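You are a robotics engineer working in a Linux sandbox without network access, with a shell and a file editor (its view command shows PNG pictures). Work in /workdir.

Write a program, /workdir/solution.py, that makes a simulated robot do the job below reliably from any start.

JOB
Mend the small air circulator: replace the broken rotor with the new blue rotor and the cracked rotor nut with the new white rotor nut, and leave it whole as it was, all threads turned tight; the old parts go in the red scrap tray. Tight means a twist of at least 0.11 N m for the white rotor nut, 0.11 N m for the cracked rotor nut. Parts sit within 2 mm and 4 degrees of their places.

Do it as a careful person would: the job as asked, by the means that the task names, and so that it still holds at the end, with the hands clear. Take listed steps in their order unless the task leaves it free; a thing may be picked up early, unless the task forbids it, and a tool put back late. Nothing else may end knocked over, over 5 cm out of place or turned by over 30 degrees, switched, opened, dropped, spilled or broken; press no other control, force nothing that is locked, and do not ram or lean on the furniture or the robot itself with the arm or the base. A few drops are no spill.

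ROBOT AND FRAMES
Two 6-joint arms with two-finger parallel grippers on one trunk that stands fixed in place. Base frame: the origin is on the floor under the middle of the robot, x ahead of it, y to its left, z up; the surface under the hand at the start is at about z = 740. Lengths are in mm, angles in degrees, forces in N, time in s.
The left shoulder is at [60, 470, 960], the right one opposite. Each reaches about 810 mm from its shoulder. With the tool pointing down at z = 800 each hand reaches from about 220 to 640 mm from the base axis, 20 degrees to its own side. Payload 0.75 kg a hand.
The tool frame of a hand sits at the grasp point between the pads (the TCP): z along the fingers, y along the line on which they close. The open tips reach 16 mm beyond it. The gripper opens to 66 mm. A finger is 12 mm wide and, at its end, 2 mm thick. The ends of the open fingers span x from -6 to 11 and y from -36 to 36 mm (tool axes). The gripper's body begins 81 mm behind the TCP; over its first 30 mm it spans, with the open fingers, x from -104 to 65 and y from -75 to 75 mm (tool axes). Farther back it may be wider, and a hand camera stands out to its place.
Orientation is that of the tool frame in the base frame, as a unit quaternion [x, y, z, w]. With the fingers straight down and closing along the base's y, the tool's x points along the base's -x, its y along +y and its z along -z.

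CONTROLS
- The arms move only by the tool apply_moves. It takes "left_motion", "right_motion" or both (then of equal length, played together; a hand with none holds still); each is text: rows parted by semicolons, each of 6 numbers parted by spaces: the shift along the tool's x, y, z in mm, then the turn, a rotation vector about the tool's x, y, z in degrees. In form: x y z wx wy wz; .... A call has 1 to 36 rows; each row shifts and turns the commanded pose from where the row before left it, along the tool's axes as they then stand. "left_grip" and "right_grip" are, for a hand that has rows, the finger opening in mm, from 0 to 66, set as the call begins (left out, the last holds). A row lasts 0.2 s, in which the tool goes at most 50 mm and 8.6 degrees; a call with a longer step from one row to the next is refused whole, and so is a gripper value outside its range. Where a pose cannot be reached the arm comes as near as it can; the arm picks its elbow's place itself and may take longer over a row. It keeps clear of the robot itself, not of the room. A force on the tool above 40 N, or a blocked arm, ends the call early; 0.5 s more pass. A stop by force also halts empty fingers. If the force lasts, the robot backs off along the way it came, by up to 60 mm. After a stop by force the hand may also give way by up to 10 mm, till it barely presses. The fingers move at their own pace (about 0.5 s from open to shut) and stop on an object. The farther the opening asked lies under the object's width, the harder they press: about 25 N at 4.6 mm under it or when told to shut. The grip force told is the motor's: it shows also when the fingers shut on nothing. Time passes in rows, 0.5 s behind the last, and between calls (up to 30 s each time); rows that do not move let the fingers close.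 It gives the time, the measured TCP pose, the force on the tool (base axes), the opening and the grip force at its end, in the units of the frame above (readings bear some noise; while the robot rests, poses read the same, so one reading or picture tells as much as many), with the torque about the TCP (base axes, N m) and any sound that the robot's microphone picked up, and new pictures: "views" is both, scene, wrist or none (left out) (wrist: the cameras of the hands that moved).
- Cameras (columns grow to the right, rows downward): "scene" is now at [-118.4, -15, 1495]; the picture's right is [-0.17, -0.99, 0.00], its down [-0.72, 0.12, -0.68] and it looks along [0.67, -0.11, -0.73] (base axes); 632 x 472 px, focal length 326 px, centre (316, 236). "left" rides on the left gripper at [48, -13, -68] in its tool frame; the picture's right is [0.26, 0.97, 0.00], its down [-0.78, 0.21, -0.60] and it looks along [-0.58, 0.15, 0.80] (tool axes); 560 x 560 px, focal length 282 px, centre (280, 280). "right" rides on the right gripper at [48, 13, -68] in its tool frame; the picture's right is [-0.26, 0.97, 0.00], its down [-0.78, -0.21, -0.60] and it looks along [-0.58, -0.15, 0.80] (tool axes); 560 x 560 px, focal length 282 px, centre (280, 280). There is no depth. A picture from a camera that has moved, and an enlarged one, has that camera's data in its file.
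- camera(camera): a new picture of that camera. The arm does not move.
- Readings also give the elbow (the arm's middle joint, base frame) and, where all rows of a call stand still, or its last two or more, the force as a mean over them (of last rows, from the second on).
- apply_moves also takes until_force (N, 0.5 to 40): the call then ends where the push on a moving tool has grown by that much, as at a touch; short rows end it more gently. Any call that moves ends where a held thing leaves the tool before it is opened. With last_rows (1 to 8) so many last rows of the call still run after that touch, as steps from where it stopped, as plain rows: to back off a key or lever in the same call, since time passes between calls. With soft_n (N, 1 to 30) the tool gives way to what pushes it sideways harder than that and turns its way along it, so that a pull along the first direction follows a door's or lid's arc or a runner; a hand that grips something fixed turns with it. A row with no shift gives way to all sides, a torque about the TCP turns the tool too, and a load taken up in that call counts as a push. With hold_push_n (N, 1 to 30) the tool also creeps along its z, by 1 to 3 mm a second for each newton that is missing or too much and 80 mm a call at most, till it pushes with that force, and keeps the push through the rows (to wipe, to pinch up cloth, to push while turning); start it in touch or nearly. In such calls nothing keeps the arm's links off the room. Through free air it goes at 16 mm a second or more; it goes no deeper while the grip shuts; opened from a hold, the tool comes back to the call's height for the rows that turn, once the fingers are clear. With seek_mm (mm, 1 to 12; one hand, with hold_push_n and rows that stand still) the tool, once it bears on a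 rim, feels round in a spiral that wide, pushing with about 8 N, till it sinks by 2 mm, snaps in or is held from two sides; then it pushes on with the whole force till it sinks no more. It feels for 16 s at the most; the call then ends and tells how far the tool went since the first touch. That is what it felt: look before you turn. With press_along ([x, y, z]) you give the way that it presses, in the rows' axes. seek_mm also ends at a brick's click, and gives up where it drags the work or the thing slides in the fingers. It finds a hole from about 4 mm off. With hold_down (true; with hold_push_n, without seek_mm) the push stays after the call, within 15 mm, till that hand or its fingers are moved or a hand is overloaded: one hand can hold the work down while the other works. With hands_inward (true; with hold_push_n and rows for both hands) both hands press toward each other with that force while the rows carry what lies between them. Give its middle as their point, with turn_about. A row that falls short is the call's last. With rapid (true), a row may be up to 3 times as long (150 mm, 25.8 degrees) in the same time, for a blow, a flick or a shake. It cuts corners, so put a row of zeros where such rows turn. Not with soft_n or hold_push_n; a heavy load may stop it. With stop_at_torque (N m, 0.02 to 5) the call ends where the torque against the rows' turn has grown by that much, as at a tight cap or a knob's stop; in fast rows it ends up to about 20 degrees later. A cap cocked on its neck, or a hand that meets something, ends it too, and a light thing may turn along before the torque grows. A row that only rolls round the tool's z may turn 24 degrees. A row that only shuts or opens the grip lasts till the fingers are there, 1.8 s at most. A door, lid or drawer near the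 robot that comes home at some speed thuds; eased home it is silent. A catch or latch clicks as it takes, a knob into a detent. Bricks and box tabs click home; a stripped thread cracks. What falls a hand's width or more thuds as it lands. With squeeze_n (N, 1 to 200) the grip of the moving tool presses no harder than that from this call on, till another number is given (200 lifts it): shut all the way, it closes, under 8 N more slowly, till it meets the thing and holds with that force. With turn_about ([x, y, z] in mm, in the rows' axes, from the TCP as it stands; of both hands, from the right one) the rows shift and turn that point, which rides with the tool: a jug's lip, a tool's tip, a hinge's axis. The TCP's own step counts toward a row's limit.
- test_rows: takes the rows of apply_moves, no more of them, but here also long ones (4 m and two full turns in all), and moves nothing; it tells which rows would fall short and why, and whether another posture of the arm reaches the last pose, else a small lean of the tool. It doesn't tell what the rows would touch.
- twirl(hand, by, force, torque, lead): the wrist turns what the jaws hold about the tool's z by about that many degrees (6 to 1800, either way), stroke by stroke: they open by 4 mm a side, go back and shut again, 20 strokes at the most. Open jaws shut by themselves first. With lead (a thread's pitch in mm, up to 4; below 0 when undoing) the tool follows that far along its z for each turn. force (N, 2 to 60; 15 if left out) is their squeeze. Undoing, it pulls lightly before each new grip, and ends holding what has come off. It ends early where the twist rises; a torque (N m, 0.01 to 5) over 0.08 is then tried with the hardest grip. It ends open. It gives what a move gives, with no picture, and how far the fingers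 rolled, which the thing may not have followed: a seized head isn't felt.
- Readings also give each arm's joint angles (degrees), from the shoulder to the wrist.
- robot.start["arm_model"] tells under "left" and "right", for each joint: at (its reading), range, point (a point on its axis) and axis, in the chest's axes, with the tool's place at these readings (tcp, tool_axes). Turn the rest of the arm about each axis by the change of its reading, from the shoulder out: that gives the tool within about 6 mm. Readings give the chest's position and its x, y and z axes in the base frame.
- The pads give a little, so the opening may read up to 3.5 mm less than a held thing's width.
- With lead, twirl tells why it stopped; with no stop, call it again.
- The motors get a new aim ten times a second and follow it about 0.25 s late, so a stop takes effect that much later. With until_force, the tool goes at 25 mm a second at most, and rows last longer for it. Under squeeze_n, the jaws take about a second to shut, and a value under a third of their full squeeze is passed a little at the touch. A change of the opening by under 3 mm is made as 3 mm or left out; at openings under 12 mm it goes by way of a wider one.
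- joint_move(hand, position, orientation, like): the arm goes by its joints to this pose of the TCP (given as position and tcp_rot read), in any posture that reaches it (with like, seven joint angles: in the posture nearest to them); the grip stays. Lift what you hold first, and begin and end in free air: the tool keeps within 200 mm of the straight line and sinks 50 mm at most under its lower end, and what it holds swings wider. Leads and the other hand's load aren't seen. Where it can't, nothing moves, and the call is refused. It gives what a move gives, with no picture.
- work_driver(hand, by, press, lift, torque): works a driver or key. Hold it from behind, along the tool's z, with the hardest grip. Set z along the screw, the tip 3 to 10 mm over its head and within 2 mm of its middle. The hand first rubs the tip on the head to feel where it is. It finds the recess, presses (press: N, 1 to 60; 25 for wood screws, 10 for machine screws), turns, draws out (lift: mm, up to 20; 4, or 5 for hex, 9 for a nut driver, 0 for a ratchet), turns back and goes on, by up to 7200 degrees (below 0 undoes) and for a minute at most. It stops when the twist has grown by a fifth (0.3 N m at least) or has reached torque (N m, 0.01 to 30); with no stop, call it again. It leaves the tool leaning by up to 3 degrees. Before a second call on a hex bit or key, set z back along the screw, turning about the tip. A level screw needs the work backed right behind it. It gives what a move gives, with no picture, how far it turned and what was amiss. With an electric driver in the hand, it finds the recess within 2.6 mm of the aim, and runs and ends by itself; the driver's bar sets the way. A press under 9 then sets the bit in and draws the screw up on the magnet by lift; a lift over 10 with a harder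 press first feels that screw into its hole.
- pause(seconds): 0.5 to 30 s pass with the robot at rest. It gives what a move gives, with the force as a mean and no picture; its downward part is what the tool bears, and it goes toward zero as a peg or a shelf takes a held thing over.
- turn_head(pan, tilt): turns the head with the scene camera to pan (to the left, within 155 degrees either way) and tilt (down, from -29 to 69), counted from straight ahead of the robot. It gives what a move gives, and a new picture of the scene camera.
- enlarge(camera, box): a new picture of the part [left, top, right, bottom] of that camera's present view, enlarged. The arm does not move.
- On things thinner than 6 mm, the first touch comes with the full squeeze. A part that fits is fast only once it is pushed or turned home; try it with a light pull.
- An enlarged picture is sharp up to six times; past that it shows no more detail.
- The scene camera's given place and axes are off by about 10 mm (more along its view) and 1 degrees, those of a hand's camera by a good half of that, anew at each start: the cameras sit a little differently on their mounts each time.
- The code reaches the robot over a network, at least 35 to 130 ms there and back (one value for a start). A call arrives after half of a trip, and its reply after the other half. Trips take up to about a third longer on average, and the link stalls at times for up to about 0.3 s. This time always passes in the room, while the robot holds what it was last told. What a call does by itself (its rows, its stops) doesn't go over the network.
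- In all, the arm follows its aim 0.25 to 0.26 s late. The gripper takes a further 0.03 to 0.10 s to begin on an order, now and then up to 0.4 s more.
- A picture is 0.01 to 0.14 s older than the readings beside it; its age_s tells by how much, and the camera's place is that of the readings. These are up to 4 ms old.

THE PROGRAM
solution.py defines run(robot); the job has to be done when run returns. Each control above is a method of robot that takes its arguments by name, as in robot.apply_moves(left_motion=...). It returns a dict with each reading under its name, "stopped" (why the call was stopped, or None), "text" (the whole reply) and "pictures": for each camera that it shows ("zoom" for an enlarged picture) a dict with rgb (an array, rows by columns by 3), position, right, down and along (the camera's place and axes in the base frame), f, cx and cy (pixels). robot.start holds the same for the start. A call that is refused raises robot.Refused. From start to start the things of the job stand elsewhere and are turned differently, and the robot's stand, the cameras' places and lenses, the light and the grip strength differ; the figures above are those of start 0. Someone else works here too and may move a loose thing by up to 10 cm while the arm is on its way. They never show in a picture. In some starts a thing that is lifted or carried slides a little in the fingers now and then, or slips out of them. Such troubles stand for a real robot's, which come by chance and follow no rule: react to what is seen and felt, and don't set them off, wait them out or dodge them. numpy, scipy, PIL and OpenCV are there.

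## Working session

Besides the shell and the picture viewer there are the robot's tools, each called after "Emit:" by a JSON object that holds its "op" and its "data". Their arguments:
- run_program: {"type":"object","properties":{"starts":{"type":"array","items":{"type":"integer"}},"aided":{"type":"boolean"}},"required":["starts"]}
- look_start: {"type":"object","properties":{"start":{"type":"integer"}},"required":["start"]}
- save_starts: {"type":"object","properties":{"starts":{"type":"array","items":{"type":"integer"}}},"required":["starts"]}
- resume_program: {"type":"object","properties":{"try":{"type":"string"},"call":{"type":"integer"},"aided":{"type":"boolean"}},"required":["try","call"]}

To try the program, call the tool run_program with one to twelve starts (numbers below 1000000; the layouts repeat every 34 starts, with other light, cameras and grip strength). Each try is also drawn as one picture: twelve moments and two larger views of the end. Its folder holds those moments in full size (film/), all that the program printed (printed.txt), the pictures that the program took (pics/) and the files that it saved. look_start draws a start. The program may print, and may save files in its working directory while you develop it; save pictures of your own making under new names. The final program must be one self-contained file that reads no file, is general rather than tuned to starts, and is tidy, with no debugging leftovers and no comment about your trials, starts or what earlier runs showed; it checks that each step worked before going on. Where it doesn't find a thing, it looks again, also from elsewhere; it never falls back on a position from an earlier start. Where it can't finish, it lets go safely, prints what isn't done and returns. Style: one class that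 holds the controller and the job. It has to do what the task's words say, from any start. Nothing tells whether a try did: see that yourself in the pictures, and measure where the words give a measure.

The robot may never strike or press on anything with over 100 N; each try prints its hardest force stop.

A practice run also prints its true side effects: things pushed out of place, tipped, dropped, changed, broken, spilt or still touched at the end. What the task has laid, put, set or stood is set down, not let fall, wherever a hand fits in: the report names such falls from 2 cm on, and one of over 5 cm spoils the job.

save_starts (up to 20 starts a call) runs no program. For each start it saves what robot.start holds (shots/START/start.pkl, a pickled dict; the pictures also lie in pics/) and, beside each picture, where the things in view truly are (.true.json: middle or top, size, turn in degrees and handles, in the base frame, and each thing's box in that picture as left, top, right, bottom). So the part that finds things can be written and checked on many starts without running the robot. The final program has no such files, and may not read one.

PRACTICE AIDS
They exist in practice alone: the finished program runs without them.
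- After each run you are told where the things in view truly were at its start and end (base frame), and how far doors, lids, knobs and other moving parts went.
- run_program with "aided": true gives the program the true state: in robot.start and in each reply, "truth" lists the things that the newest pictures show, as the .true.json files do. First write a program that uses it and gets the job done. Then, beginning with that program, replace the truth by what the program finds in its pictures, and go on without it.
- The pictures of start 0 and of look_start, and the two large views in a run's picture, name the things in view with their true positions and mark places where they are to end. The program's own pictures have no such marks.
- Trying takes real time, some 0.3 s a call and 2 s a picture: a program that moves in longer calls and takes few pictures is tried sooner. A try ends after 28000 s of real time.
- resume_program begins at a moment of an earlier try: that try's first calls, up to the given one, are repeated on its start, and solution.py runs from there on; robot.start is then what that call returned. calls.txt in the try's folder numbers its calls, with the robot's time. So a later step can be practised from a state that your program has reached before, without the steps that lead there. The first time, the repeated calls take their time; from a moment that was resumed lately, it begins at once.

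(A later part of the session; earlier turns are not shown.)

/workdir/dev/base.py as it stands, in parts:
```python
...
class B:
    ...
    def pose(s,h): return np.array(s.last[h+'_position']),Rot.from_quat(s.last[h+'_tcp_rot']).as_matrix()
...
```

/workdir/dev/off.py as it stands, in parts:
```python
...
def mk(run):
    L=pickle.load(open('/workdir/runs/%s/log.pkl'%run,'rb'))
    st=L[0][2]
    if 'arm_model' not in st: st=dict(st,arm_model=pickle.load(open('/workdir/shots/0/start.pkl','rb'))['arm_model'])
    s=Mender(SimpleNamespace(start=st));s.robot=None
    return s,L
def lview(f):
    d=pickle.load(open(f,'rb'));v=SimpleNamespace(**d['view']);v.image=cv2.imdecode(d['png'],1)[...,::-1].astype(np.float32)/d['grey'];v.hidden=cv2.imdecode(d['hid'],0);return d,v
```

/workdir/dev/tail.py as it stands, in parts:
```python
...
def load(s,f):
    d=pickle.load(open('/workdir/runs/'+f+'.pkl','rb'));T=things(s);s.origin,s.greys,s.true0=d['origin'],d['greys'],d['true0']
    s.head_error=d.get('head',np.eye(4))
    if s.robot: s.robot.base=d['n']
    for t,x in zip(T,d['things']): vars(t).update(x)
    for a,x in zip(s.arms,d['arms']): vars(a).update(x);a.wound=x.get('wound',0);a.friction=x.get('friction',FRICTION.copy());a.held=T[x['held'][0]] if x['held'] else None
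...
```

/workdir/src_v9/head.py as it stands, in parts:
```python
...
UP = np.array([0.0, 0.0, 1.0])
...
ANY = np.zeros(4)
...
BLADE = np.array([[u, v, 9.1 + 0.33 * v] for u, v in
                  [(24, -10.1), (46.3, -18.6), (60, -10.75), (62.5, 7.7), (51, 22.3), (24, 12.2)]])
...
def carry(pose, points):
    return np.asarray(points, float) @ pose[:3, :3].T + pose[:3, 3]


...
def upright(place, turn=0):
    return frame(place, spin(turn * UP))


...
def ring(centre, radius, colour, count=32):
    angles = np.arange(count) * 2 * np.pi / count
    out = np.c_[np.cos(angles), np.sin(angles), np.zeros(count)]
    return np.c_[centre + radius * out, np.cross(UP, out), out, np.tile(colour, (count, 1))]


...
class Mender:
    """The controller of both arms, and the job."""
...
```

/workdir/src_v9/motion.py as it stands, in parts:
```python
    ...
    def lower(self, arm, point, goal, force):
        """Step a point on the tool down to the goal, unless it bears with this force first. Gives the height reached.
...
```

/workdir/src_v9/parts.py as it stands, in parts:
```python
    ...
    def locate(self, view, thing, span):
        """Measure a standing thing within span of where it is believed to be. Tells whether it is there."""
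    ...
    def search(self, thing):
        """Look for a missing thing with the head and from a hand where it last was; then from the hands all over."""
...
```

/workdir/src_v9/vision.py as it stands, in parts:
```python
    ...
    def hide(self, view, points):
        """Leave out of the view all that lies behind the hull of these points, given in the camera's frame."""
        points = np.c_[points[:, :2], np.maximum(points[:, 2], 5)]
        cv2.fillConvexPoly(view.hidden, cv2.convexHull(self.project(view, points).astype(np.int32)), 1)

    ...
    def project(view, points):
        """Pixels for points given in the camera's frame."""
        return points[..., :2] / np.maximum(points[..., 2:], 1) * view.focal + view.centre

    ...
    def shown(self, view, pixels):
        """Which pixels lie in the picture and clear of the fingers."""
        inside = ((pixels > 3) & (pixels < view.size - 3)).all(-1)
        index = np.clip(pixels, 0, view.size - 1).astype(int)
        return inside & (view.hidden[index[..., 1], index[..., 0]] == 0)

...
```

```bash
cd /workdir && cat src/job.py
```

```text
    # ------------------------------------------------------------------ handling

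    def approach(self, arm, part, heading, lean, roll=0):
        """Look at the part from just above, and bring the open fingers round it."""
        fitted = part.state == "fitted"
        for _ in range(3):
            place = part.pose[:3, 3]
            pose = self.grip_pose(part, place, heading, lean, roll)
            self.travel(arm, self.raised(arm, pose, pose[2, 3] + HOVER), grip=part.width + 14)
            if fitted:
                self.confirm(arm, self.host_of(part))
            if not (part is self.guard and fitted or self.sight(arm, part, 5 if fitted else 30)):
                if part not in self.pins and (part.shaken or not fitted):
                    part.state = "missing"
                    part.refuted.append(place[:2])
                part.shaken = True
                raise Setback("the %s isn't where it was seen" % part.name)
            if norm(part.pose[:3, 3] - place) < 10:
                break
        part.refuted.clear()
        pose = self.grip_pose(part, part.pose[:3, 3], heading, lean, roll)
        if part.level < 50 and self.clearance(arm, part, pose) < 2:
            raise Setback("there is no room for the hand at the %s" % part.name)
        if not (self.move(arm, pose) and self.centre(arm, self.pinch(part), carry(pose, self.pinch(part)))):
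            raise Setback("the fingers met something on the way to the %s" % part.name)

    def shut_on(self, arm, part):
        self.set_grip(arm, 0)
        if abs(arm.gap - part.width) > 2.8:
            self.set_grip(arm, part.width + 14)
            raise Setback("the fingers didn't close on the %s" % part.name)

    def take_over(self, arm, part):
        """Note that the part now rides with the hand, midway between the pads."""
        part.in_hand = inv(self.tool(arm)) @ part.pose
        part.in_hand[1, 3] -= carry(part.in_hand, (part.grip + 5) * UP)[1]
        arm.held, part.state, part.shaken = part, "held", False

    def pick(self, arm, part, plan):
        lift = part.entry + 15 if part.state == "fitted" else 15
        self.approach(arm, part, plan.headings[0], plan.lean)
        self.shut_on(arm, part)
        self.take_over(arm, part)
        if part is self.guard and part.level > 50 and self.holds_fast(arm, 6):
            self.release(arm, "fitted", part.level)
            for pin in self.pins:
                pin.latched = None
            raise Setback("the guard is still held by a pin")
        self.rise(arm, lift)

    def release(self, arm, state, level):
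        part, arm.held = arm.held, None
        pose = self.tool(arm) @ part.in_hand
        part.pose, part.level, part.state = upright(np.r_[pose[:2, 3], level], turn_of(pose)), level, state
        self.set_grip(arm, part.width + 14)
        self.follow_fan()
        self.rise(arm, part.height - part.grip + 10)

    def set_down(self, arm, target, heading):
        part = arm.held
        self.travel(arm, shifted(self.carry_pose(part, target, heading), 30 * UP))
        self.measure_hold(arm)
        self.move(arm, shifted(self.carry_pose(part, target, heading), -0.5 * UP), pace=10, free=False)
        self.release(arm, "loose", target[2, 3])

    def land(self, arm, heading, offset=0):
        """Bring the held part over its seat and step it down till it is blocked. Yields its place from the seat's mouth."""
        part = arm.held

        def over(height):
            return self.carry_pose(part, shifted(self.fan.pose @ frame(part.seat), offset + (part.entry + height) * UP), heading)

        self.travel(arm, over(24))
        if not self.measure_hold(arm):
            raise Setback("the %s isn't seen in the fingers" % part.name)
        if part is not self.guard:
            self.confirm(arm, self.rim, 8)
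        self.move(arm, over(12))
        foot, mouth = part.in_hand[:3, 3], self.seat_of(part) + part.entry * UP
        place, lag = carry(self.tool(arm), foot) - mouth, 0
        while lag < (4 if self.now[arm.name + "_wrist_force"][2] > 3.5 else 11) and not self.stop:
            yield place
            skew = turn_of(inv(self.fan.pose) @ self.tool(arm) @ part.in_hand) * (heading is None)
            self.glide(arm, foot, (place - offset) * (place[2] > 0), skew * (place[2] > 0))
            before, place = place, carry(self.tool(arm), foot) - mouth
            lag = max(0, lag + FINE_STEP - (before - place)[2])

    def insert(self, arm, heading):
        """Put the held part on the shaft. Where it is blocked, come down anew on the likeliest untried spot."""
        part = arm.held
        spots = np.array([[x, y, 0] for x in range(-12, 13) for y in range(-12, 13)]) / 3
        odds = np.exp(-norm(spots, axis=1) ** 2 / 3.5)
        for _ in range(7):
            for place in self.land(arm, heading, spots[(np.exp(-norm(spots[:, None] - spots, axis=2) ** 4) @ odds).argmax()]):
                if place[2] < -part.bite - 2.5:
                    break
            if place[2] < -part.bite or part is self.new_nut and place[2] < 1 and self.holds_fast(arm):
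                return
            odds *= 1 - 0.85 * np.exp(-norm((spots - place)[:, :2], axis=1) ** 4)
        raise Setback("the %s doesn't go into its place" % part.name)

    def pin_depths(self):
        """How deep in their holes the pins that hang in the held guard should be."""
        guard = inv(self.fan.pose) @ self.tool(self.right) @ self.guard.in_hand
        return self.guard.seat[2] + self.guard.entry - carry(guard, LUGS)[:, 2]

    def pin_patches(self):
        """How the pins in the held guard look from the hand: the log of their brightness, on a dark ground."""
        view = self.look(self.right)
        view.pose, view.hidden = inv(self.tool(self.right) @ self.guard.in_hand) @ view.pose, 0 * view.hidden
        patches = [self.level_view(view, lug + 17 * UP, 24, 0.5) for lug in LUGS]
        return np.array([np.where(shown & (colours @ RED > 0.3), 4 + np.log(colours[..., 0] + 0.05), 0)
                         for colours, shown, _ in patches])

    def pins_enter(self):
        """Step the guard down till both pins are well into their holes. Tells whether they still hang as they did."""
        hanging, checked = None, 1.3
        for _ in self.land(self.right, None):
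            depths = self.pin_depths()
            if hanging is None:
                hanging = self.pin_patches()
            elif depths.max() > checked + 0.5:
                patches, checked = self.pin_patches(), depths.max()
                if ((np.abs(patches - hanging) > 0.25).sum((1, 2)) > (patches + hanging > 0).sum((1, 2)) / 3 + 10).any():
                    break
                if depths.min() > 2.8:
                    return True
        return False

    def land_guard(self):
        """Lower the guard onto the fan. A pin left beside its hole would topple, so draw back from any such landing."""
        arm, guard = self.right, self.guard
        for _ in range(8):
            if self.pins_enter():
                foot = guard.in_hand[:3, 3]
                goal = np.r_[carry(self.tool(arm), foot)[:2], self.seat_of(guard)[2] - 2]
                self.lower(arm, foot, goal, 3)
                if self.pin_depths().min() < guard.entry - 1.5:
                    self.rock(arm, 1.5)
                    self.lower(arm, foot, goal, 4)
                if self.pin_depths().min() > guard.bite:
                    return
        raise Setback("the guard doesn't go into its place")

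    def holds_fast(self, arm, force=4):
        """Pull lightly on the held part. Tells whether it stayed; otherwise the hand is a little higher now."""
        foot = arm.held.in_hand[:3, 3]
        low = carry(self.tool(arm), foot)
        for pull in range(0, force + 1, 2):
            self.creep(arm, foot, low + 5 * UP, -pull)
            if carry(self.tool(arm), foot)[2] > low[2] + 2.8:
                return False
        self.relax(arm)
        return True

    def need(self, arm, part, places, leans=range(0, 51, 5)):
        plan = self.plan(arm, part, places, leans)
        if plan is None:
            raise Setback("the %s hand finds no way to hold the %s" % (arm.name, part.name))
        self.park(self.other(arm))
        return plan

    def carry_to(self, arm, part, place):
        """Pick the part up unless it is in the hand. Gives the heading for holding it at the place."""
        if arm.held is not part:
            if part.state == "missing":
                self.search(part)
            plan = self.need(arm, part, [part.pose[:3, 3], place])
            part.lean = plan.lean
            self.pick(arm, part, plan)
        return self.need(arm, part, [place], [part.lean]).headings[0]

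    def bring_within_reach(self, arm, part, place, leans):
        """Have a part stand where this arm can pick it up for the place, moving it with either arm if need be."""
        if part.state == "missing":
            self.search(part)
        if arm.held is part and not self.plan(arm, part, [place], [part.lean]):
            carrier = arm
        elif arm.held is part or part.state != "held" and self.plan(arm, part, [part.pose[:3, 3], place], leans):
            return
        else:
            plans = [(plan.lean, k) for k, other in enumerate(self.arms)
                     if (plan := self.plan(other, part, [part.pose[:3, 3]]))]
            carrier = next((other for other in self.arms if other.held is part), None)
            if carrier is None and not plans:
                raise Setback("neither hand can get at the %s" % part.name)
            carrier = carrier or self.arms[min(plans)[1]]
        self.set_aside(carrier, part, self.arms)

    def set_aside(self, arm, part, arms):
        spot = self.free_spot(part, arms)
        self.set_down(arm, frame(spot), self.carry_to(arm, part, spot))

    # ------------------------------------------------------------------ turning

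    def stand_over(self, part, roll):
        """Bring the open right hand round a part on the fan's axis, as upright as the reach allows."""
        heading = self.azimuth(self.right, part.pose[:3, 3])
        part.lean = self.least_lean(part, heading, 15)
        self.park(self.left)
        self.approach(self.right, part, heading, part.lean, roll)

    def twist(self, part, roll, push=0, pace=21):
        """Roll the right hand to this angle from its arm's bearing, while it pushes down on the part."""
        arm = self.right
        path = np.linspace(arm.q, np.r_[arm.q[:5], -roll], int(abs(roll + arm.q[5]) / pace) + 2)
        self.follow(arm, [arm.q] * (2 if push else 0) + list(path), wound=self.winding(arm, self.pinch(part), push),
                    rapid=True)
        if self.stop and "left the tool" not in self.stop:
            raise Setback("the hand was stopped at the %s" % part.name)

    def let_go(self, part):
        self.relax(self.right)
        self.set_grip(self.right, part.width + 14)

    def wrench(self, part, turn, push):
        """Turn a part on the fan's axis while pushing down on it. Gives how far the fan turned along."""
        before = turn_of(self.fan.pose)
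        self.stand_over(part, -turn / 2)
        self.shut_on(self.right, part)
        self.twist(part, turn / 2, push, pace=4)
        self.let_go(part)
        self.fan.pose = self.fan.pose @ upright(0, turn / 2)
        self.survey()
        return wrapped(turn_of(self.fan.pose) - before)

    def turn_fan_back(self):
        """Turn the closed fan by the guard's hub to how it stood; should the hub slip, bear some of its weight."""
        for pull in (1, 2, 3, 4):
            turn = turn_of(self.fan.pose)
            if abs(turn) > 12:
                self.wrench(self.guard, -turn, -pull)
        if abs(turn_of(self.fan.pose)) > 25:
            raise Setback("the fan doesn't turn back on its board")

    def swing_back(self, nut, roll):
        """Let go of the nut, turn the open hand back and centre it for the next stroke."""
        arm, point = self.right, self.pinch(nut)
        self.let_go(nut)
        self.twist(nut, roll)
        self.sight(arm, self.rim, 6)
        if not self.centre(arm, point, carry(self.grip_pose(nut, nut.pose[:3, 3], 0, nut.lean), point)):
            raise Setback("the hand doesn't come to rest round the %s" % nut.name)

    def follow_thread(self, nut, turn):
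        nut.proud = np.clip(nut.proud + turn / 360 * THREAD_PITCH, 0, THREAD_LENGTH)
        self.follow_fan()

    def unscrew(self):
        arm, nut = self.right, self.old_nut
        if nut.state != "fitted":
            return
        self.survey()
        for push in (10, 16, 22) if nut.proud == 0 else ():
            turned = self.wrench(nut, 28, push)
            if turned < 8:
                break
            self.wrench(nut, -turned, 0)
        self.stand_over(nut, -STROKE)
        turns = nut.proud / THREAD_PITCH
        while turns < 2 * THREAD_LENGTH / THREAD_PITCH:
            self.shut_on(arm, nut)
            self.twist(nut, STROKE, 8)
            self.follow_thread(nut, 2 * STROKE)
            turns += STROKE / 180
            if turns > THREAD_LENGTH / THREAD_PITCH + 0.7 and self.comes_off(nut):
                return
            self.swing_back(nut, -STROKE)
        raise Setback("the cracked nut doesn't come off")

    def comes_off(self, nut):
        """Lift the gripped nut a little, and keep it if the fan stays behind."""
        arm, low = self.right, self.tool(self.right)
        self.take_over(arm, nut)
        for _ in range(3):
            self.rise(arm, 9)
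            if self.tool(arm)[2, 3] > low[2, 3] + 5 and self.sight(arm, self.rim, 4):
                nut.lean, nut.in_hand = 0, frame(nut.in_hand[:3, 3], aim(0, 0)[:3, :3])
                self.rise(arm, 12)
                return True
        self.move(arm, low, free=False)
        arm.held, nut.state = None, "fitted"
        return False

    def screw_on(self):
        """Run the white nut down till its twist shows it tight, and find it tight again under a new grip."""
        arm, nut = self.right, self.new_nut
        self.survey()
        self.stand_over(nut, STROKE)
        tight = False
        for _ in range(14):
            self.shut_on(arm, nut)
            if nut.proud - STROKE / 180 * THREAD_PITCH > 0.5:
                self.turn_down(nut, STROKE, -STROKE, 21)
            else:
                was_tight = tight
                end, tight = self.feel_down(nut, 3 if tight else 10)
                if was_tight and tight and STROKE - end < 40:
                    self.let_go(nut)
                    return
            self.swing_back(nut, STROKE)
        raise Setback("the white nut doesn't get tight")

    def turn_down(self, nut, start, end, pace):
        """Turn the nut on with the fan pressed down. Gives its twist beyond the wrist's usual friction."""
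        self.twist(nut, end, 10, pace)
        self.follow_thread(nut, end - start)
        self.twists.append(self.now["right_ft_torque"][2])
        return self.twists[-1] - np.median(self.twists)

    def feel_down(self, nut, step):
        """Make a stroke in short steps till the twist is high, or stays raised as the fan slips.

        Gives the last roll, and whether that happened.
        """
        roll, raised = STROKE, 0
        while roll - step >= -STROKE:
            twist = self.turn_down(nut, roll, roll - step, 8)
            roll, raised = roll - step, raised + step if twist > TIGHT else 0
            if twist > 1.8 * TIGHT or raised > 22:
                return roll, True
            step = 3.5 if twist > 0.6 * TIGHT else min(2 * step, 10)
        return roll, False

    # ------------------------------------------------------------------ the steps

    def prepare(self):
        for arm in self.arms:
            self.park(arm)
        if not self.right.views:
            self.find_fan()
            self.calibrate(self.right, RIGHT_OUTLOOKS)
            self.park(self.right)
        if not self.left.views:
            self.calibrate(self.left, LEFT_OUTLOOKS)
        for thing in (self.new_nut, self.new_rotor, self.tray):
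            self.search(thing)

    def loosen_pin(self, pin):
        """Draw a pin out of its catch, and leave it standing in the guard's lug to ride along."""
        for _ in range(3 if pin.latched is not False else 0):
            self.pry_pin(pin)
            if not pin.latched:
                pin.latched = False
                return
        if pin.latched:
            raise Setback("the guard pin doesn't come loose")

    def pry_pin(self, pin):
        """Grip the pin with the fingertips on the lug and lean the hand back, so that they lever it out.

        That force stays within the fan, which a pull would tip.
        """
        arm, point, place, heading = self.right, self.pinch(pin), self.seat_of(pin), turn_of(self.fan.pose)
        if self.least_lean(pin, heading) > 3:
            heading += np.copysign(45, self.azimuth(arm, place) - heading)
        self.park(self.left)
        self.approach(arm, pin, heading, self.least_lean(pin, heading))
        self.set_grip(arm, pin.width + 4)
        self.lower(arm, point, np.r_[pin.pose[:2, 3], pin.level + 13], 4)
        self.shut_on(arm, pin)
        start, pivot, leaned = self.tool(arm), carry(self.tool(arm), point), 0
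        for loose in (not pin.latched for _ in range(6)):
            self.lean_over(start, pivot, heading, leaned + np.array([1.3, 2.7, 4]), self.winding(arm, point, 5))
            leaned += 4
            if loose and (leaned > 12 or pin.latched is False):
                break
        low = carry(self.tool(arm), point)
        for pull in (0, 2):
            if not pin.latched and carry(self.tool(arm), point)[2] < low[2] + 0.8:
                self.creep(arm, point, low + 2 * UP, -pull)
        self.lower(arm, point, low + 2.5 * UP, 2)
        self.relax(arm)
        self.set_grip(arm, pin.width + 10)
        if norm(carry(self.tool(arm), point)[:2] - low[:2]) > 2.5:
            self.settle(arm, point, low + 1.5 * UP, 1.5, 3)
        self.rise(arm, 20)

    def lean_over(self, start, pivot, heading, angles, wound):
        """Lean the right hand from its starting pose through these angles, about a pivot."""
        arm = self.right
        path = [self.joints_for(arm, frame(pivot, spin(along(heading - 90) * angle)) @ shifted(start, -pivot))
                for angle in angles]
        self.follow(arm, [arm.q] + [q for q in path if q is not None], wound=wound)

    def lay_guard_aside(self):
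        for pin in self.pins if self.guard.state == "fitted" else ():
            self.loosen_pin(pin)
        self.carry_to(self.right, self.guard, GUARD_REST)
        self.set_down(self.right, frame(GUARD_REST), None)

    def scrap(self, part, offset):
        """Lay an old part in the tray with the left hand, and see that it is there."""
        arm = self.left
        if part is self.old_nut:
            self.unscrew()
        if part.state == "missing":
            self.search(part)
        if part.level != TRAY_FLOOR or part.state == "held":
            self.bring_within_reach(arm, part, carry(self.tray.pose, offset), range(0, 36, 5))
            heading = self.carry_to(arm, part, carry(self.tray.pose, offset))
            self.travel(arm, self.raised(arm, self.carry_pose(part, self.tray.pose @ frame(offset), heading), 150))
            self.find_tray()
            self.set_down(arm, self.tray.pose @ frame(offset), heading)
        self.check_tray([part])

    def find_tray(self):
        view = self.overview()
        if not self.locate(view, self.tray, 110):
            self.search(self.tray)
            raise Setback("the scrap tray isn't where it was seen")
        return view

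    def check_tray(self, parts):
        self.park(self.left)
        view = self.find_tray()
        for part in parts:
            score, places = self.tint_map(view, part, self.tray.pose[:3, 3], 140)
            best = np.unravel_index(score.argmax(), score.shape)
            part.state = "scrapped" if score[best] > 0.15 and self.beside_tray(places[best]) < -8 else "missing"
            if part.state == "missing":
                raise Setback("the %s isn't seen in the tray" % part.name)

    def fit_rotor(self):
        arm, rotor = self.right, self.new_rotor
        self.bring_within_reach(arm, rotor, self.seat_of(rotor), range(0, 21, 5))
        heading = self.carry_to(arm, rotor, self.seat_of(rotor))
        self.insert(arm, heading)
        self.move(arm, self.carry_pose(rotor, frame(self.seat_of(rotor)), heading), pace=6, free=False)
        self.release(arm, "fitted", rotor.seat[2])
        self.check_seat(rotor)

    def check_seat(self, *parts):
        """Look from above the fan whether these parts sit right down in their places."""
        self.survey()
        for part in parts:
            part.shaken = not self.sight(self.right, part, 4) or norm(part.pose[:3, 3] - self.seat_of(part)) > 3
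            if part.shaken:
                raise Setback("the %s isn't seen sitting in its place" % part.name)

    def fit_nut(self):
        if self.new_nut.state != "fitted":
            self.start_nut()
        self.screw_on()
        self.check_seat(self.new_nut)

    def start_nut(self):
        arm, nut = self.right, self.new_nut
        self.bring_within_reach(arm, nut, self.seat_of(nut), range(0, 21, 5))
        heading = self.carry_to(arm, nut, self.seat_of(nut))
        self.insert(arm, heading)
        foot = nut.in_hand[:3, 3]
        axis = frame(carry(self.tool(arm), foot))
        self.move(arm, axis @ upright(0, -30) @ inv(axis) @ self.tool(arm), free=False, wound=self.winding(arm, foot, 3))
        if not self.holds_fast(arm):
            raise Setback("the white nut doesn't take the thread")
        nut.proud = THREAD_LENGTH
        self.release(arm, "fitted", nut.seat[2])

    def fit_guard(self):
        """The guard in the hand hides the fan, so the fan is measured first."""
        arm, guard = self.right, self.guard
        if arm.held is guard:
            self.set_down(arm, frame(GUARD_REST), None)
        self.survey()
        self.carry_to(arm, guard, self.seat_of(guard))
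        self.land_guard()
        self.relax(arm)
        self.release(arm, "fitted", guard.seat[2])
        self.check_seat(guard, *self.pins)

    def fasten_guard(self):
        for _ in range(2):
            for pin in self.pins[::-1]:
                if not pin.latched:
                    self.press_pin(pin)
            self.turn_fan_back()

    def press_pin(self, pin):
        """Press the pin with the shut fingertips till its catch is heard, or it bears more than any catch would."""
        arm, top, tip = self.right, self.seat_of(pin) + 24.5 * UP, np.array([3.0, 0, 16])
        plan = self.need(arm, pin, [self.seat_of(pin)])
        pose = aim(top, plan.headings[0], plan.lean) @ frame(-tip)
        self.travel(arm, self.raised(arm, pose, pose[2, 3] + 14), grip=pin.width + 14)
        self.confirm(arm, self.fan)
        if not self.sight(arm, pin, 4):
            raise Setback("the guard pin isn't seen standing in its lug")
        self.set_grip(arm, 0)
        self.settle(arm, tip, pin.pose[:3, 3] + 30 * UP, 1, 5)
        for force in (8, 16, 26):
            if not pin.latched:
                height = self.lower(arm, tip, np.r_[pin.pose[:2, 3], top[2] - 4], force)
                pin.latched = pin.latched or force > 20 and self.now["right_wrist_force"][2] > 15 and height < top[2] + 2
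        self.relax(arm)
        self.rise(arm, 20)
        if not pin.latched:
            raise Setback("the guard pin doesn't snap home")

    def check_all(self):
        """Look once more at the closed fan and the tray, and bring the hands clear."""
        for part, offset in self.scrap_places():
            if part.state != "scrapped":
                self.scrap(part, offset)
        self.check_seat(self.guard)
        self.park(self.right)
        self.check_tray([self.old_nut, self.old_rotor])

    def scrap_places(self):
        return [(self.old_nut, [-75, 0, TRAY_FLOOR]), (self.old_rotor, [30, 0, TRAY_FLOOR])]

    def steps(self):
        return [("finding the fan and the parts", self.prepare),
                ("taking off the guard", self.lay_guard_aside),
                *[("putting the %s in the tray" % part.name, partial(self.scrap, part, offset))
                  for part, offset in self.scrap_places()],
                ("fitting the blue rotor", self.fit_rotor),
                ("screwing the white nut on tight", self.fit_nut),
                ("fitting the guard", self.fit_guard),
                ("pressing the guard pins home", self.fasten_guard),
                ("checking the work", self.check_all)]

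    # ------------------------------------------------------------------ the job

    def withdraw(self):
        """Stop pressing and bring both hands clear of the work."""
        for arm in self.arms:
            if self.tool(arm)[2, 3] < 150:
                self.relax(arm)
                if not arm.held and arm.gap > 5:
                    self.set_grip(arm, min(arm.gap + 5, 66))
                self.rise(arm, 40)
        for arm in self.arms:
            self.park(arm)

    def recover(self):
        """After a setback, draw back and see whether the fan still stands where it did."""
        self.withdraw()
        if self.right.views:
            before = self.fan.pose
            if self.locate(self.overview(), self.rim, 110) and norm((self.fan.pose - before)[:2, 3]) < 8:
                self.fan.pose = before
                self.follow_fan()
            if not self.right.held:
                self.survey()

    def attempt(self, name, step):
        for tries in range(6):
            try:
                if tries:
                    self.recover()
                step()
                return True
            except (Setback, ValueError, cv2.error) as setback:
                print("While %s: %s." % (name, setback))
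        return False

    def give_up(self):
        """Set down whatever is in the hands, and bring them clear."""
        with suppress(Setback):
            self.withdraw()
        for arm in self.arms:
            with suppress(Setback):
                if arm.held is self.guard:
                    self.set_down(arm, frame(GUARD_REST), None)
                elif arm.held:
                    self.set_aside(arm, arm.held, [arm])
            with suppress(Setback):
                self.park(arm)

    def run(self):
        steps = self.steps()
        for k, (name, step) in enumerate(steps):
            if not self.attempt(name, step):
                self.give_up()
                print("Not done: %s." % "; ".join(name for name, _ in steps[k:]))
                return
        print("The air circulator is mended.")
```

```bash
cd /workdir && cat dev/tail.py dev/res.py dev/y2.py dev/off.py dev/sub.py mk.sh fin.sh sum.sh f.sh; ls dev
```

```text
import pickle, sys, time, traceback, os
np.set_printoptions(precision=1,suppress=True,linewidth=200)
class Logged:
    def __init__(self, robot):
        self._r=robot; self.start=robot.start; self.Refused=robot.Refused
        self.log=[('start',{},self._strip(robot.start),None)]; self.tag=None; self.base=0
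    def _strip(self,r):
        d=dict(r)
        if d.get('pictures'): d['pictures']={c:{k:v for k,v in p.items() if k!='rgb'} for c,p in d['pictures'].items()}
        return d
    def n(self): return self.base+len(self.log)-1
    def __getattr__(self,n):
        f=getattr(self._r,n)
        def g(**k):
            r=f(**k); self.log.append((n,k,self._strip(r),self.tag))
            if r.get('stopped'): print('  STOP',self.n(),n,r['stopped'][:110])
            snd=[l for l in r.get('text','').split('\n') if 'sound' in l.lower() or 'heard' in l.lower()]
            if snd: print('  SOUND',self.n(),r.get('heard'))
            return r
        return g
    def save(self): pickle.dump(self.log,open('log.pkl','wb'))
def things(s): return [s.fan,s.tray,*s.parts]
def dump(s,name='state'):
    T=things(s)
    d=dict(head=s.head_error,origin=s.origin,greys=s.greys,true0=s.true0,n=s.robot.n(),arms=[{k:v for k,v in vars(a).items() if k!='held'}|{'held':[i for i,t in enumerate(T) if t is a.held]} for a in s.arms],
           things=[{k:v for k,v in vars(t).items() if k in('pose','state','level','proud','refuted','in_hand','lean','latched','seen','shaken','width')} for t in T])
    pickle.dump(d,open(name+'.pkl','wb'));print('== dump',name,'call',s.robot.n(),'t',s.now['t'])
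def load(s,f):
    d=pickle.load(open('/workdir/runs/'+f+'.pkl','rb'));T=things(s);s.origin,s.greys,s.true0=d['origin'],d['greys'],d['true0']
    s.head_error=d.get('head',np.eye(4))
    if s.robot: s.robot.base=d['n']
    for t,x in zip(T,d['things']): vars(t).update(x)
    for a,x in zip(s.arms,d['arms']): vars(a).update(x);a.wound=x.get('wound',0);a.friction=x.get('friction',FRICTION.copy());a.held=T[x['held'][0]] if x['held'] else None
TN={'guard':'front guard',"fan's rim":'small fan body','fan':'small fan body','scrap tray':'red scrap tray'}
def truth(s,name,near=None):
    L=[(np.r_[t['centre'][:2],t['foot_top_z'][0]]-s.true0,t['yaw'],t['tilt']) for t in s.robot.log[-1][2].get('truth',[]) if t['name']==TN.get(name,name) and 'centre' in t]
    if near is not None: L=sorted(L,key=lambda x:norm(x[0]-near))[:1]
    return ' '.join('%s y%d t%d'%(p.round().astype(int).tolist(),y+90,t) for p,y,t in L)
def tr(s,*names):
    s.call('camera',camera='scene');return ' | '.join(n+' '+truth(s,n) for n in names)
def ps(P): return '%s y%.1f t%.1f'%(P[:3,3],turn_of(P),np.degrees(np.arccos(min(1,P[2,2]))))
def st(s,a,p=np.zeros(3)):
    return '%d pt %s lag %s F %s Mz %.2f gap %.1f'%(s.robot.n(),carry(s.tool(a),p),a.command-s.aim_for(a,a.q),np.array(s.now[a.name+'_wrist_force']),s.now[a.name+'_ft_torque'][2],a.gap)
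def spy(s,verbose=True):
    last={};M=Mender
    def match(view,relative,shape,*a,**k):
        r=M.match(s,view,relative,shape,*a,**k);last.update(r=r,view=view,shape=shape,rs=last.get('rs',[])[-3:]+[r]);return r
    def show():
        r=last['r'];return 'h%d s%.2f o%.0f'%(r.hits,r.share,r.odds)
    def save(tag):
        v,r=last['view'],last['r'];im=np.clip(v.image*s.greys[v.camera],0,255)[...,::-1].astype(np.uint8).copy()
        for u in s.project(v,carry(r.pose,last['shape'](inv(r.pose)[:3,3])[:,:3])):
            if abs(u).max()<2000: cv2.circle(im,(int(u[0]),int(u[1])),1,(0,255,0) if s.shown(v,u) else (0,0,255),-1)
        cv2.imwrite('o_%03d_%s.jpg'%(s.robot.n(),tag.replace(' ','_')),im)
        raw=np.clip(v.image*s.greys[v.camera],0,255)[...,::-1].round().astype(np.uint8)
        pickle.dump(dict(view={k:x for k,x in vars(v).items() if k not in('image','hidden')},png=cv2.imencode('.png',raw)[1],hid=cv2.imencode('.png',v.hidden)[1],grey=s.greys[v.camera],tag=tag,pose=r.pose,before=last.get('before')),open('o_%03d.pkl'%s.robot.n(),'wb'))
    def locate(view,thing,span):
        last['before']=dict(pose=thing.pose,level=thing.level,span=span,states=[p.state for p in s.parts])
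        ok=M.locate(s,view,thing,span)
        save(thing.name)
        print('  ',s.robot.n(),'loc' if ok else 'NOLOC',thing.name,show(),ps(view.pose@last['r'].pose),'T',truth(s,thing.name,(s.fan if thing is s.rim else thing).pose[:3,3]));return ok
    def measure_hold(arm):
        p=arm.held;b=p.in_hand;last['before']=dict(in_hand=b,lens=s.lens(arm,arm.fit),states=[p.state for p in s.parts]);ok=M.measure_hold(s,arm);save('held '+p.name)
        print('  ',s.robot.n(),'hold' if ok else 'NOHOLD',p.name,show(),'d',step_of(p.in_hand@inv(b))[3:],p.in_hand[:3,3]-b[:3,3],ps(s.tool(arm)@p.in_hand),'T',truth(s,p.name,(s.tool(arm)@p.in_hand)[:3,3]));return ok
    def sight_scene(arm,view,share):
        last['before']=None;ok=M.sight_scene(s,arm,view,share);save('cal');print('%s%d/%.2f'%('' if ok else 'NO',last['r'].hits,last['r'].share),end=' ');return ok
    def search(t):
        M.search(s,t);print('   search',t.name,ps(t.pose),'T',truth(s,t.name))
    def plan(arm,part,places,leans=range(0,51,5)):
        return M.plan(s,arm,part,places,leans)
    def approach(arm,part,heading,lean,roll=0):
        print('  ',s.robot.n(),'approach',arm.name,part.name,'hd %.0f lean %d roll %d'%(heading,lean,roll));M.approach(s,arm,part,heading,lean,roll)
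    def shut_on(arm,part):
        try: M.shut_on(s,arm,part)
        finally:
            if part.state!='fitted' or 'nut' not in part.name or VERBOSE: print('   shut',st(s,arm,s.pinch(part)))
    def creep(arm,point,goal,push=0,sticky=1):
        r=M.creep(s,arm,point,goal,push,sticky)
        if sys._getframe(1).f_code.co_name=='lower': lows.append('%.1f/%.1f'%(carry(s.tool(arm),point)[2],s.now[arm.name+'_wrist_force'][2]))
        elif sys._getframe(1).f_code.co_name!='settle': print('  ',s.robot.n(),'creep',goal,push,'err',carry(s.tool(arm),point)-goal,'Fz',s.now[arm.name+'_wrist_force'][2])
        else: errs.append(carry(s.tool(arm),point)-goal)
        return r
    errs=[];lows=[]
    def lower(arm,point,level,force):
        lows.clear();a=carry(s.tool(arm),point);r=M.lower(s,arm,point,level,force)
        print('  ',s.robot.n(),'lower',a,'to %.1f/%d:'%(level[2],force),*lows,carry(s.tool(arm),point)[:2]);return r
    def settle(arm,point,goal,slack,*a):
        errs.clear();e0=carry(s.tool(arm),point)-goal;r=M.settle(s,arm,point,goal,slack,*a)
        if slack<.6: print('   settle',e0,len(errs),*errs[-2:],'fr',(arm.friction*100).astype(int))
        return r
    def twist(nut,end,push=0,pace=21):
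        start=-s.right.q[5];r=M.twist(s,nut,end,push,pace)
        if s.right.gap<30 and abs(end-start)<12 and s.now['right_ft_torque'][2]<np.median(s.twists+[.08])+.1: print('%.2f'%s.now['right_ft_torque'][2],end=' ')
        elif s.right.gap<30 or nut is s.guard and not s.right.held: print('   tw',s.robot.n(),'%.0f'%(end-start),'p%.1f'%nut.proud,carry(s.tool(s.right),s.pinch(nut))-nut.pose[:3,3],'Mz',s.now['right_ft_torque'][2],'j6 %.2f'%((s.right.command-s.right.q)[5]),tr(s,nut.name,'fan') if VERBOSE and 'white' in nut.name else '')
        return r
    def let_go(part):
        M.let_go(s,part)
        if part in s.pins: print('   letgo',st(s,s.right,s.pinch(part)),tr(s,'fan','guard','guard pin'))
    def tint_map(view,t,centre,span):
        r=M.tint_map(s,view,t,centre,span)
        if span<200: print('   tint',t.name,'%.2f'%r[0].max(),r[1].reshape(-1,3)[r[0].argmax()],'T',truth(s,t.name))
        return r
    def land(arm,heading,offset=0):
        lows.clear();last.pop('hang',None);P=[];az=s.azimuth(arm,s.fan.pose[:3,3]);part=arm.held
        try:
            for p in M.land(s,arm,heading,offset):
                P.append(np.r_[spin(-az*UP)@p,1.6*turn_of(inv(s.fan.pose)@s.tool(arm)@part.in_hand)*(heading is None)]);yield p
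        finally:
            if P:
                P=np.array(P);k=np.abs(P[:,2]-.3).argmin()
                print('  ',s.robot.n(),'land',part.name,offset if np.any(offset) else '','n%d z0 %.0f at'%(len(P),P[0,2]),P[k],'end',P[-1],'F%.0f'%s.now[arm.name+'_wrist_force'][2],*lows[-2:])
    def pin_patches():
        r=M.pin_patches(s);T=s.robot.log[-1][2].get('truth',[])
        P=sorted([t for t in T if t['name']=='guard pin' and 'centre' in t],key=lambda t:t['centre'][1])
        h=last.setdefault('hang',r)
        if h is not r: lows.append('<%s A%s z%s T%s>'%((100*(np.abs(r-h)>.25).sum((1,2))/((r+h>0).sum((1,2))+1)).astype(int),(h>0).sum((1,2))//4,s.pin_depths(),[(int(t['centre'][2]-749-112),t['tilt']) for t in P]))
        return r
    def lose(arm):
        print('   LOSE',arm.held.name,ps(s.tool(arm)@arm.held.in_hand));M.lose(s,arm)
    for f in (land,pin_patches,tint_map,let_go,lose,match,locate,measure_hold,sight_scene,search,approach,shut_on,creep,twist,settle,lower): setattr(s,f.__name__,f)
VERBOSE=False
def go(s,first=0,last=99):
    for k,(name,step) in list(enumerate(s.steps()))[first:last]:
        print('##',k,name)
        def noisy():
            try: step()
            except Setback as e:
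                print('  SETBACK',s.robot.n(),[(p.name,p.state,ps(p.pose),truth(s,p.name)) for p in s.parts if p.state=='missing' or p.name in str(e) and 'slipped' in str(e)]);raise
        if not s.attempt(name,noisy): print('GAVE UP');return
        dump(s,'s%02d'%(k+1))
    for a in s.arms: s.park(a)
def run(robot):
    r=Logged(robot); out=sys.stdout; sys.stdout=open('out.txt','w',buffering=1); t0=time.time()
    try:
        s=Mender(r);spy(s);s.true0=np.array([[*t['centre'][:2],749] for t in s.now.get('truth',[]) if t['name']=='small fan body']+[[0,0,749]])[0]
        main(s)
    except Exception: traceback.print_exc(file=sys.stdout)
    finally: print('real time',round(time.time()-t0),'cpu',round(time.process_time()));r.save(); sys.stdout.close(); sys.stdout=out
import glob
def resume(s):
    """find the dump that matches this moment"""
    if s.now['t']<1: return 0
    L=[]
    for f in sorted(glob.glob('/workdir/runs/*/s[01]*.pkl'))[::-1]:
        d=pickle.load(open(f,'rb'));L.append((abs(d['arms'][1]['q']-s.right.q).max()+abs(d['arms'][0]['q']-s.left.q).max(),len(L),f))
    e,_,f=min(L);print('resumed',f[14:],e)
    if e>2: raise Exception('no dump')
    load(s,f[14:-4]);return int(f[-6:-4])
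def main(s):
    go(s,resume(s),LAST)
LAST=99;VERBOSE=False
"""offline helpers"""
import sys,pickle,glob,subprocess,numpy as np,cv2
sys.path.insert(0,'/workdir')
src=''.join(open('/workdir/src/%s.py'%n).read() for n in('head','motion','vision','parts','job'))+open('/workdir/dev/tail.py').read()
exec(src)
def mk(run):
    L=pickle.load(open('/workdir/runs/%s/log.pkl'%run,'rb'))
    st=L[0][2]
    if 'arm_model' not in st: st=dict(st,arm_model=pickle.load(open('/workdir/shots/0/start.pkl','rb'))['arm_model'])
    s=Mender(SimpleNamespace(start=st));s.robot=None
    return s,L
def lview(f):
    d=pickle.load(open(f,'rb'));v=SimpleNamespace(**d['view']);v.image=cv2.imdecode(d['png'],1)[...,::-1].astype(np.float32)/d['grey'];v.hidden=cv2.imdecode(d['hid'],0);return d,v
def sub(p,*pairs):
    p='/workdir/src/%s.py'%p if '/' not in p else p
    t=open(p).read()
    for a,b in zip(pairs[::2],pairs[1::2]):
        assert t.count(a)==1,(p,t.count(a),a)
        t=t.replace(a,b)
    open(p,'w').write(t)
def cut(p,a,b,new):
    p='/workdir/src/%s.py'%p if '/' not in p else p
    t=open(p).read();i=t.index(a);j=t.index(b,i);open(p,'w').write(t[:i]+new+t[j:])
#!/bin/bash
# mk.sh experiment : build a development solution.py
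cd /workdir; cat src/head.py src/motion.py src/vision.py src/parts.py $(ls src/job.py 2>/dev/null) dev/tail.py dev/res.py dev/$1.py > solution.py; python3 -m py_compile solution.py
#!/bin/bash
# build the final solution.py
cd /workdir; (cat src/head.py src/motion.py src/vision.py src/parts.py src/job.py; printf '\n\ndef run(robot):\n    Mender(robot).run()\n') > solution.py; python3 -m py_compile solution.py
#!/bin/bash
# sum.sh batch : one line per trouble
for d in /workdir/runs/$1_*; do echo "=== ${d##*/} $(grep '^##' $d/out.txt | tail -1) $(grep '^== dump' $d/out.txt | tail -1 | cut -d' ' -f3-)"; awk '/^##/{k=$2} /^While|STOP|GAVE|Error|LOSE|NOLOC|NOHOLD|thud|crack[^e]/{print "  ["k"]",$0}' $d/out.txt | sed 's/  */ /g; s/\[ /[/g' | cut -c1-${2:-150} | head -${3:-14}; done
#!/bin/bash
# f.sh run from to [width]
echo "=== $1"; sed 's/lag \[[^]]*\]//; s/  */ /g; s/\[ /[/g; s/\(\.[0-9]\)[0-9]\{5,\}/\1/g' /workdir/runs/$1/out.txt | awk "/^## $2 /{p=1} /^## $3 /{p=0} p" | cut -c1-${4:-170}
a1.py
a2.py
a3.py
a4.py
a5.py
a6.py
a7.py
ba.pkl
ba.py
ba2.pkl
ba2.py
base.py
core0.py
drift.py
e1.py
e2.py
e3.py
e4.py
e5.py
e6.py
fan0.pkl
fan0.py
fing.pkl
fing.py
fing2.pkl
g1.py
geo.py
he.pkl
jl.py
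kin.py
lag.py
lags.npy
lagstat.py
lay.py
logger.py
off.py
p1.py
p2.py
p3.py
p4.py
p5.py
p6.py
p7.py
pinrel.py
pinset.pkl
rep.py
res.py
s1.py
s1A.py
s1B.py
stops.py
sub.py
t.py
t_cal.py
t_cal2.py
t_cal3.py
t_cal4.py
t_el.py
t_f.py
t_head.py
t_lag.py
t_lag2.py
t_land.py
t_land2.py
t_p4.py
t_pin.py
t_pin2.py
t_plan.py
t_search.py
t_survey.py
t_tint.py
tail.py
tau.py
tl.py
vis0.py
w1.py
w2.py
w3.py
w4.py
w5.py
wr.npy
wr.py
x1.py
x2.py
x3.py
x4.py
x5.py
x6.py
x7.py
x8.py
y1.py
y2.py
y3.py
z1.py
```

```bash
cd /workdir && cat > dev/locstat.py <<'EOF'
import sys,glob,re,numpy as np,collections
D=collections.defaultdict(list)
for b in sys.argv[1:]:
  for f in glob.glob('/workdir/runs/%s_*/out.txt'%b):
    k=0
    for l in open(f):
        if l.startswith('##'): k=int(l.split()[1])
        m=re.search(r'(\d+) (loc|NOLOC|hold|NOHOLD) (.*?) h(\d+) s([\d.]+) o(\d+)',l)
        if m: D[k,m[2].lower().replace('no',''),m[3]].append((int(m[4]),float(m[5]),int(m[6]),m[2].startswith('NO')))
for key in sorted(D):
    A=np.array(D[key]);ok=A[A[:,3]==0]
    if len(ok): print(key,'n',len(A),'fail',int(A[:,3].sum()),'hits',np.percentile(ok[:,0],[0,10,50]).round(),'share',np.percentile(ok[:,1],[0,10,50]).round(2),'odds',ok[:,2].max())
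EOF
python3 dev/locstat.py 083
```

```text
(1, 'hold', 'guard') n 10 fail 0 hits [ 54.  86. 118.] share [0.4  0.71 0.82] odds 1.0
(1, 'loc', 'fan') n 20 fail 0 hits [34. 37. 42.] share [0.74 0.88 1.  ] odds 1.0
(1, 'loc', "fan's rim") n 10 fail 0 hits [ 91.  94. 100.] share [0.92 0.94 0.96] odds 1.0
(1, 'loc', 'guard pin') n 20 fail 0 hits [37. 38. 39.] share [0.97 1.   1.  ] odds 0.0
(2, 'hold', 'cracked rotor nut') n 20 fail 0 hits [27. 29. 34.] share [0.69 0.73 0.8 ] odds 2.0
(2, 'loc', 'cracked rotor nut') n 31 fail 1 hits [43. 51. 55.] share [0.64 0.76 0.82] odds 3.0
(2, 'loc', 'fan') n 21 fail 0 hits [125. 128. 135.] share [0.87 0.9  0.96] odds 1.0
(2, 'loc', "fan's rim") n 146 fail 0 hits [31. 42. 69.] share [0.61 0.7  0.78] odds 4.0
(2, 'loc', 'scrap tray') n 20 fail 0 hits [59. 70. 78.] share [0.74 0.88 0.98] odds 6.0
(3, 'hold', 'broken rotor') n 20 fail 0 hits [ 85.  94. 101.] share [0.89 0.92 0.96] odds 1.0
(3, 'loc', 'broken rotor') n 20 fail 0 hits [ 93.  99. 117.] share [0.71 0.74 0.84] odds 2.0
(3, 'loc', "fan's rim") n 10 fail 0 hits [63. 72. 77.] share [0.77 0.79 0.82] odds 1.0
(3, 'loc', 'scrap tray') n 20 fail 0 hits [64. 66. 74.] share [0.8  0.82 0.93] odds 7.0
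(4, 'hold', 'blue rotor') n 20 fail 0 hits [84. 91. 98.] share [0.87 0.92 0.97] odds 2.0
(4, 'loc', 'blue rotor') n 28 fail 2 hits [111. 130. 138.] share [0.85 0.88 1.  ] odds 2.0
(4, 'loc', 'fan') n 12 fail 0 hits [126. 128. 136.] share [0.9  0.91 0.96] odds 0.0
(4, 'loc', "fan's rim") n 32 fail 4 hits [15. 22. 90.] share [0.6  0.66 0.84] odds 1.0
(5, 'hold', 'white rotor nut') n 13 fail 0 hits [26. 28. 33.] share [0.67 0.72 0.79] odds 1.0
(5, 'loc', 'fan') n 21 fail 0 hits [123. 124. 136.] share [0.88 0.92 0.96] odds 0.0
(5, 'loc', "fan's rim") n 125 fail 1 hits [27. 39. 63.] share [0.61 0.66 0.75] odds 2.0
(5, 'loc', 'white rotor nut') n 31 fail 1 hits [41. 46. 52.] share [0.61 0.69 0.78] odds 3.0
(6, 'hold', 'guard') n 18 fail 0 hits [ 91.  96. 138.] share [0.83 0.83 0.89] odds 2.0
(6, 'loc', 'fan') n 23 fail 0 hits [65. 66. 95.] share [0.8  0.81 0.88] odds 1.0
(6, 'loc', "fan's rim") n 25 fail 0 hits [85. 86. 89.] share [0.75 0.81 0.85] odds 1.0
(6, 'loc', 'guard') n 21 fail 0 hits [117. 126. 140.] share [0.69 0.74 0.79] odds 3.0
(6, 'loc', 'guard pin') n 22 fail 1 hits [36. 44. 46.] share [0.71 0.72 0.77] odds 2.0
(7, 'loc', 'fan') n 24 fail 2 hits [31. 32. 38.] share [0.62 0.72 0.9 ] odds 2.0
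(7, 'loc', "fan's rim") n 4 fail 0 hits [ 86.  87. 105.] share [0.83 0.83 0.84] odds 1.0
(7, 'loc', 'guard pin') n 20 fail 0 hits [38. 38. 40.] share [0.79 0.88 1.  ] odds 2.0
(8, 'loc', 'fan') n 10 fail 0 hits [ 80.  90. 100.] share [0.95 0.96 1.  ] odds 2.0
(8, 'loc', "fan's rim") n 10 fail 0 hits [87. 89. 92.] share [0.84 0.85 0.87] odds 1.0
(8, 'loc', 'guard') n 10 fail 0 hits [120. 121. 126.] share [0.71 0.73 0.76] odds 4.0
(8, 'loc', 'scrap tray') n 10 fail 0 hits [80. 80. 80.] share [1. 1. 1.] odds 6.0
```

```bash
cd /workdir && cat > dev/t_hide.py <<'EOF'
exec(open('/workdir/dev/off.py').read())
import re
def drum(r,h): return np.vstack([ring(0*UP,r,ANY),ring(h*UP,r,ANY)])[:,:3]
ims=[]
for run in sorted(glob.glob('/workdir/runs/083_*')):
    s,L=mk(run[14:]);load(s,run[14:]+'/s04');s.guard.state='loose'
    for f in sorted(glob.glob(run+'/o_*held_blue_rotor.jpg')):
        n=int(re.search(r'o_(\d+)',f)[1])
        if not glob.glob(run+"/o_%03d_fan's_rim.jpg"%(n+1)): continue
        dh,vh=lview(run+'/o_%03d.pkl'%n);d,v=lview(run+'/o_%03d.pkl'%(n+1))
        out=[]
        for mode in (0,1):
            if mode:
                v.hidden=vh.hidden.copy()
                c=BLADE.mean(0)
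                for hull in [drum(19,28)]+[carry(upright(0,72*k),c+(BLADE-c)*1.15) for k in range(5)]: s.hide(v,carry(dh['pose'],hull))
            s.fan.pose=d['before']['pose'];res={}
            def match(*a,**k):
                r=Mender.match(s,*a,**k);res['r']=r;return r
            s.match=match
            ok=s.locate(v,s.rim,8);r=res['r']
            out.append('%s h%d s%.2f d%s'%(ok,r.hits,r.share,((v.pose@r.pose)-d['before']['pose'])[:3,3].round(1)))
        print(run[-7:],n,*out,sep='  ')
        im=np.clip(v.image*d['grey'],0,255)[...,::-1].astype(np.uint8).copy();im[v.hidden>0]//=2
        for u in s.project(v,carry(r.pose,s.rim.outline(inv(r.pose)[:3,3])[:,:3])):
            if abs(u).max()<2000: cv2.circle(im,(int(u[0]),int(u[1])),1,(0,255,0) if s.shown(v,u) else (0,0,255),-1)
        ims.append(im)
cv2.imwrite('/workdir/pics/m.png',np.hstack([ims[0],ims[-4]]))
EOF
python3 dev/t_hide.py
```

```text
start38  347  True h23 s0.92 d[ 0.6  0.6 -0.1]  True h25 s0.81 d[0.9 0.7 0.2]
start39  393  True h21 s0.81 d[0.6 0.1 0.1]  True h25 s0.86 d[0.5 0.1 0.1]
start43  338  True h19 s0.66 d[ 0.1 -0.1  0.3]  True h23 s0.66 d[ 0.1 -0.1  0.3]
start44  357  True h36 s0.65 d[0.2 0.4 0.1]  True h41 s0.69 d[0.2 0.4 0.1]
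start45  320  True h41 s0.73 d[ 0.2 -0.1  0.2]  True h48 s0.79 d[ 0.1 -0.1  0.2]
start46  336  True h36 s0.68 d[ 0.7 -0.3 -0. ]  True h41 s0.73 d[ 0.7 -0.3 -0.1]
start48  333  True h23 s0.68 d[-0.2  0.1 -0.1]  True h29 s0.76 d[-0.1  0.1 -0. ]
start50  345  True h15 s0.68 d[ 0.1  0.2 -0. ]  True h18 s0.75 d[0.3 0.3 0.1]
start50  350  False h13 s0.59 d[-0.   0.1 -0.2]  True h22 s0.81 d[0.4 0.5 0.2]
start50  355  True h16 s0.76 d[-0.2  0.3 -0. ]  True h22 s0.81 d[0.  0.4 0.2]
start50  360  False h14 s0.58 d[-0.5  0.  -0.2]  True h18 s0.72 d[0.  0.4 0.1]
start50  365  True h15 s0.60 d[0.2 0.3 0.1]  True h16 s0.64 d[-0.1  0.3  0.3]
start51  365  True h59 s0.75 d[0.5 0.2 0.3]  True h67 s0.81 d[0.4 0.2 0.2]
start52  343  True h61 s0.77 d[-0.3 -0.6  0.7]  True h65 s0.84 d[-0.3 -0.6  0.6]
```

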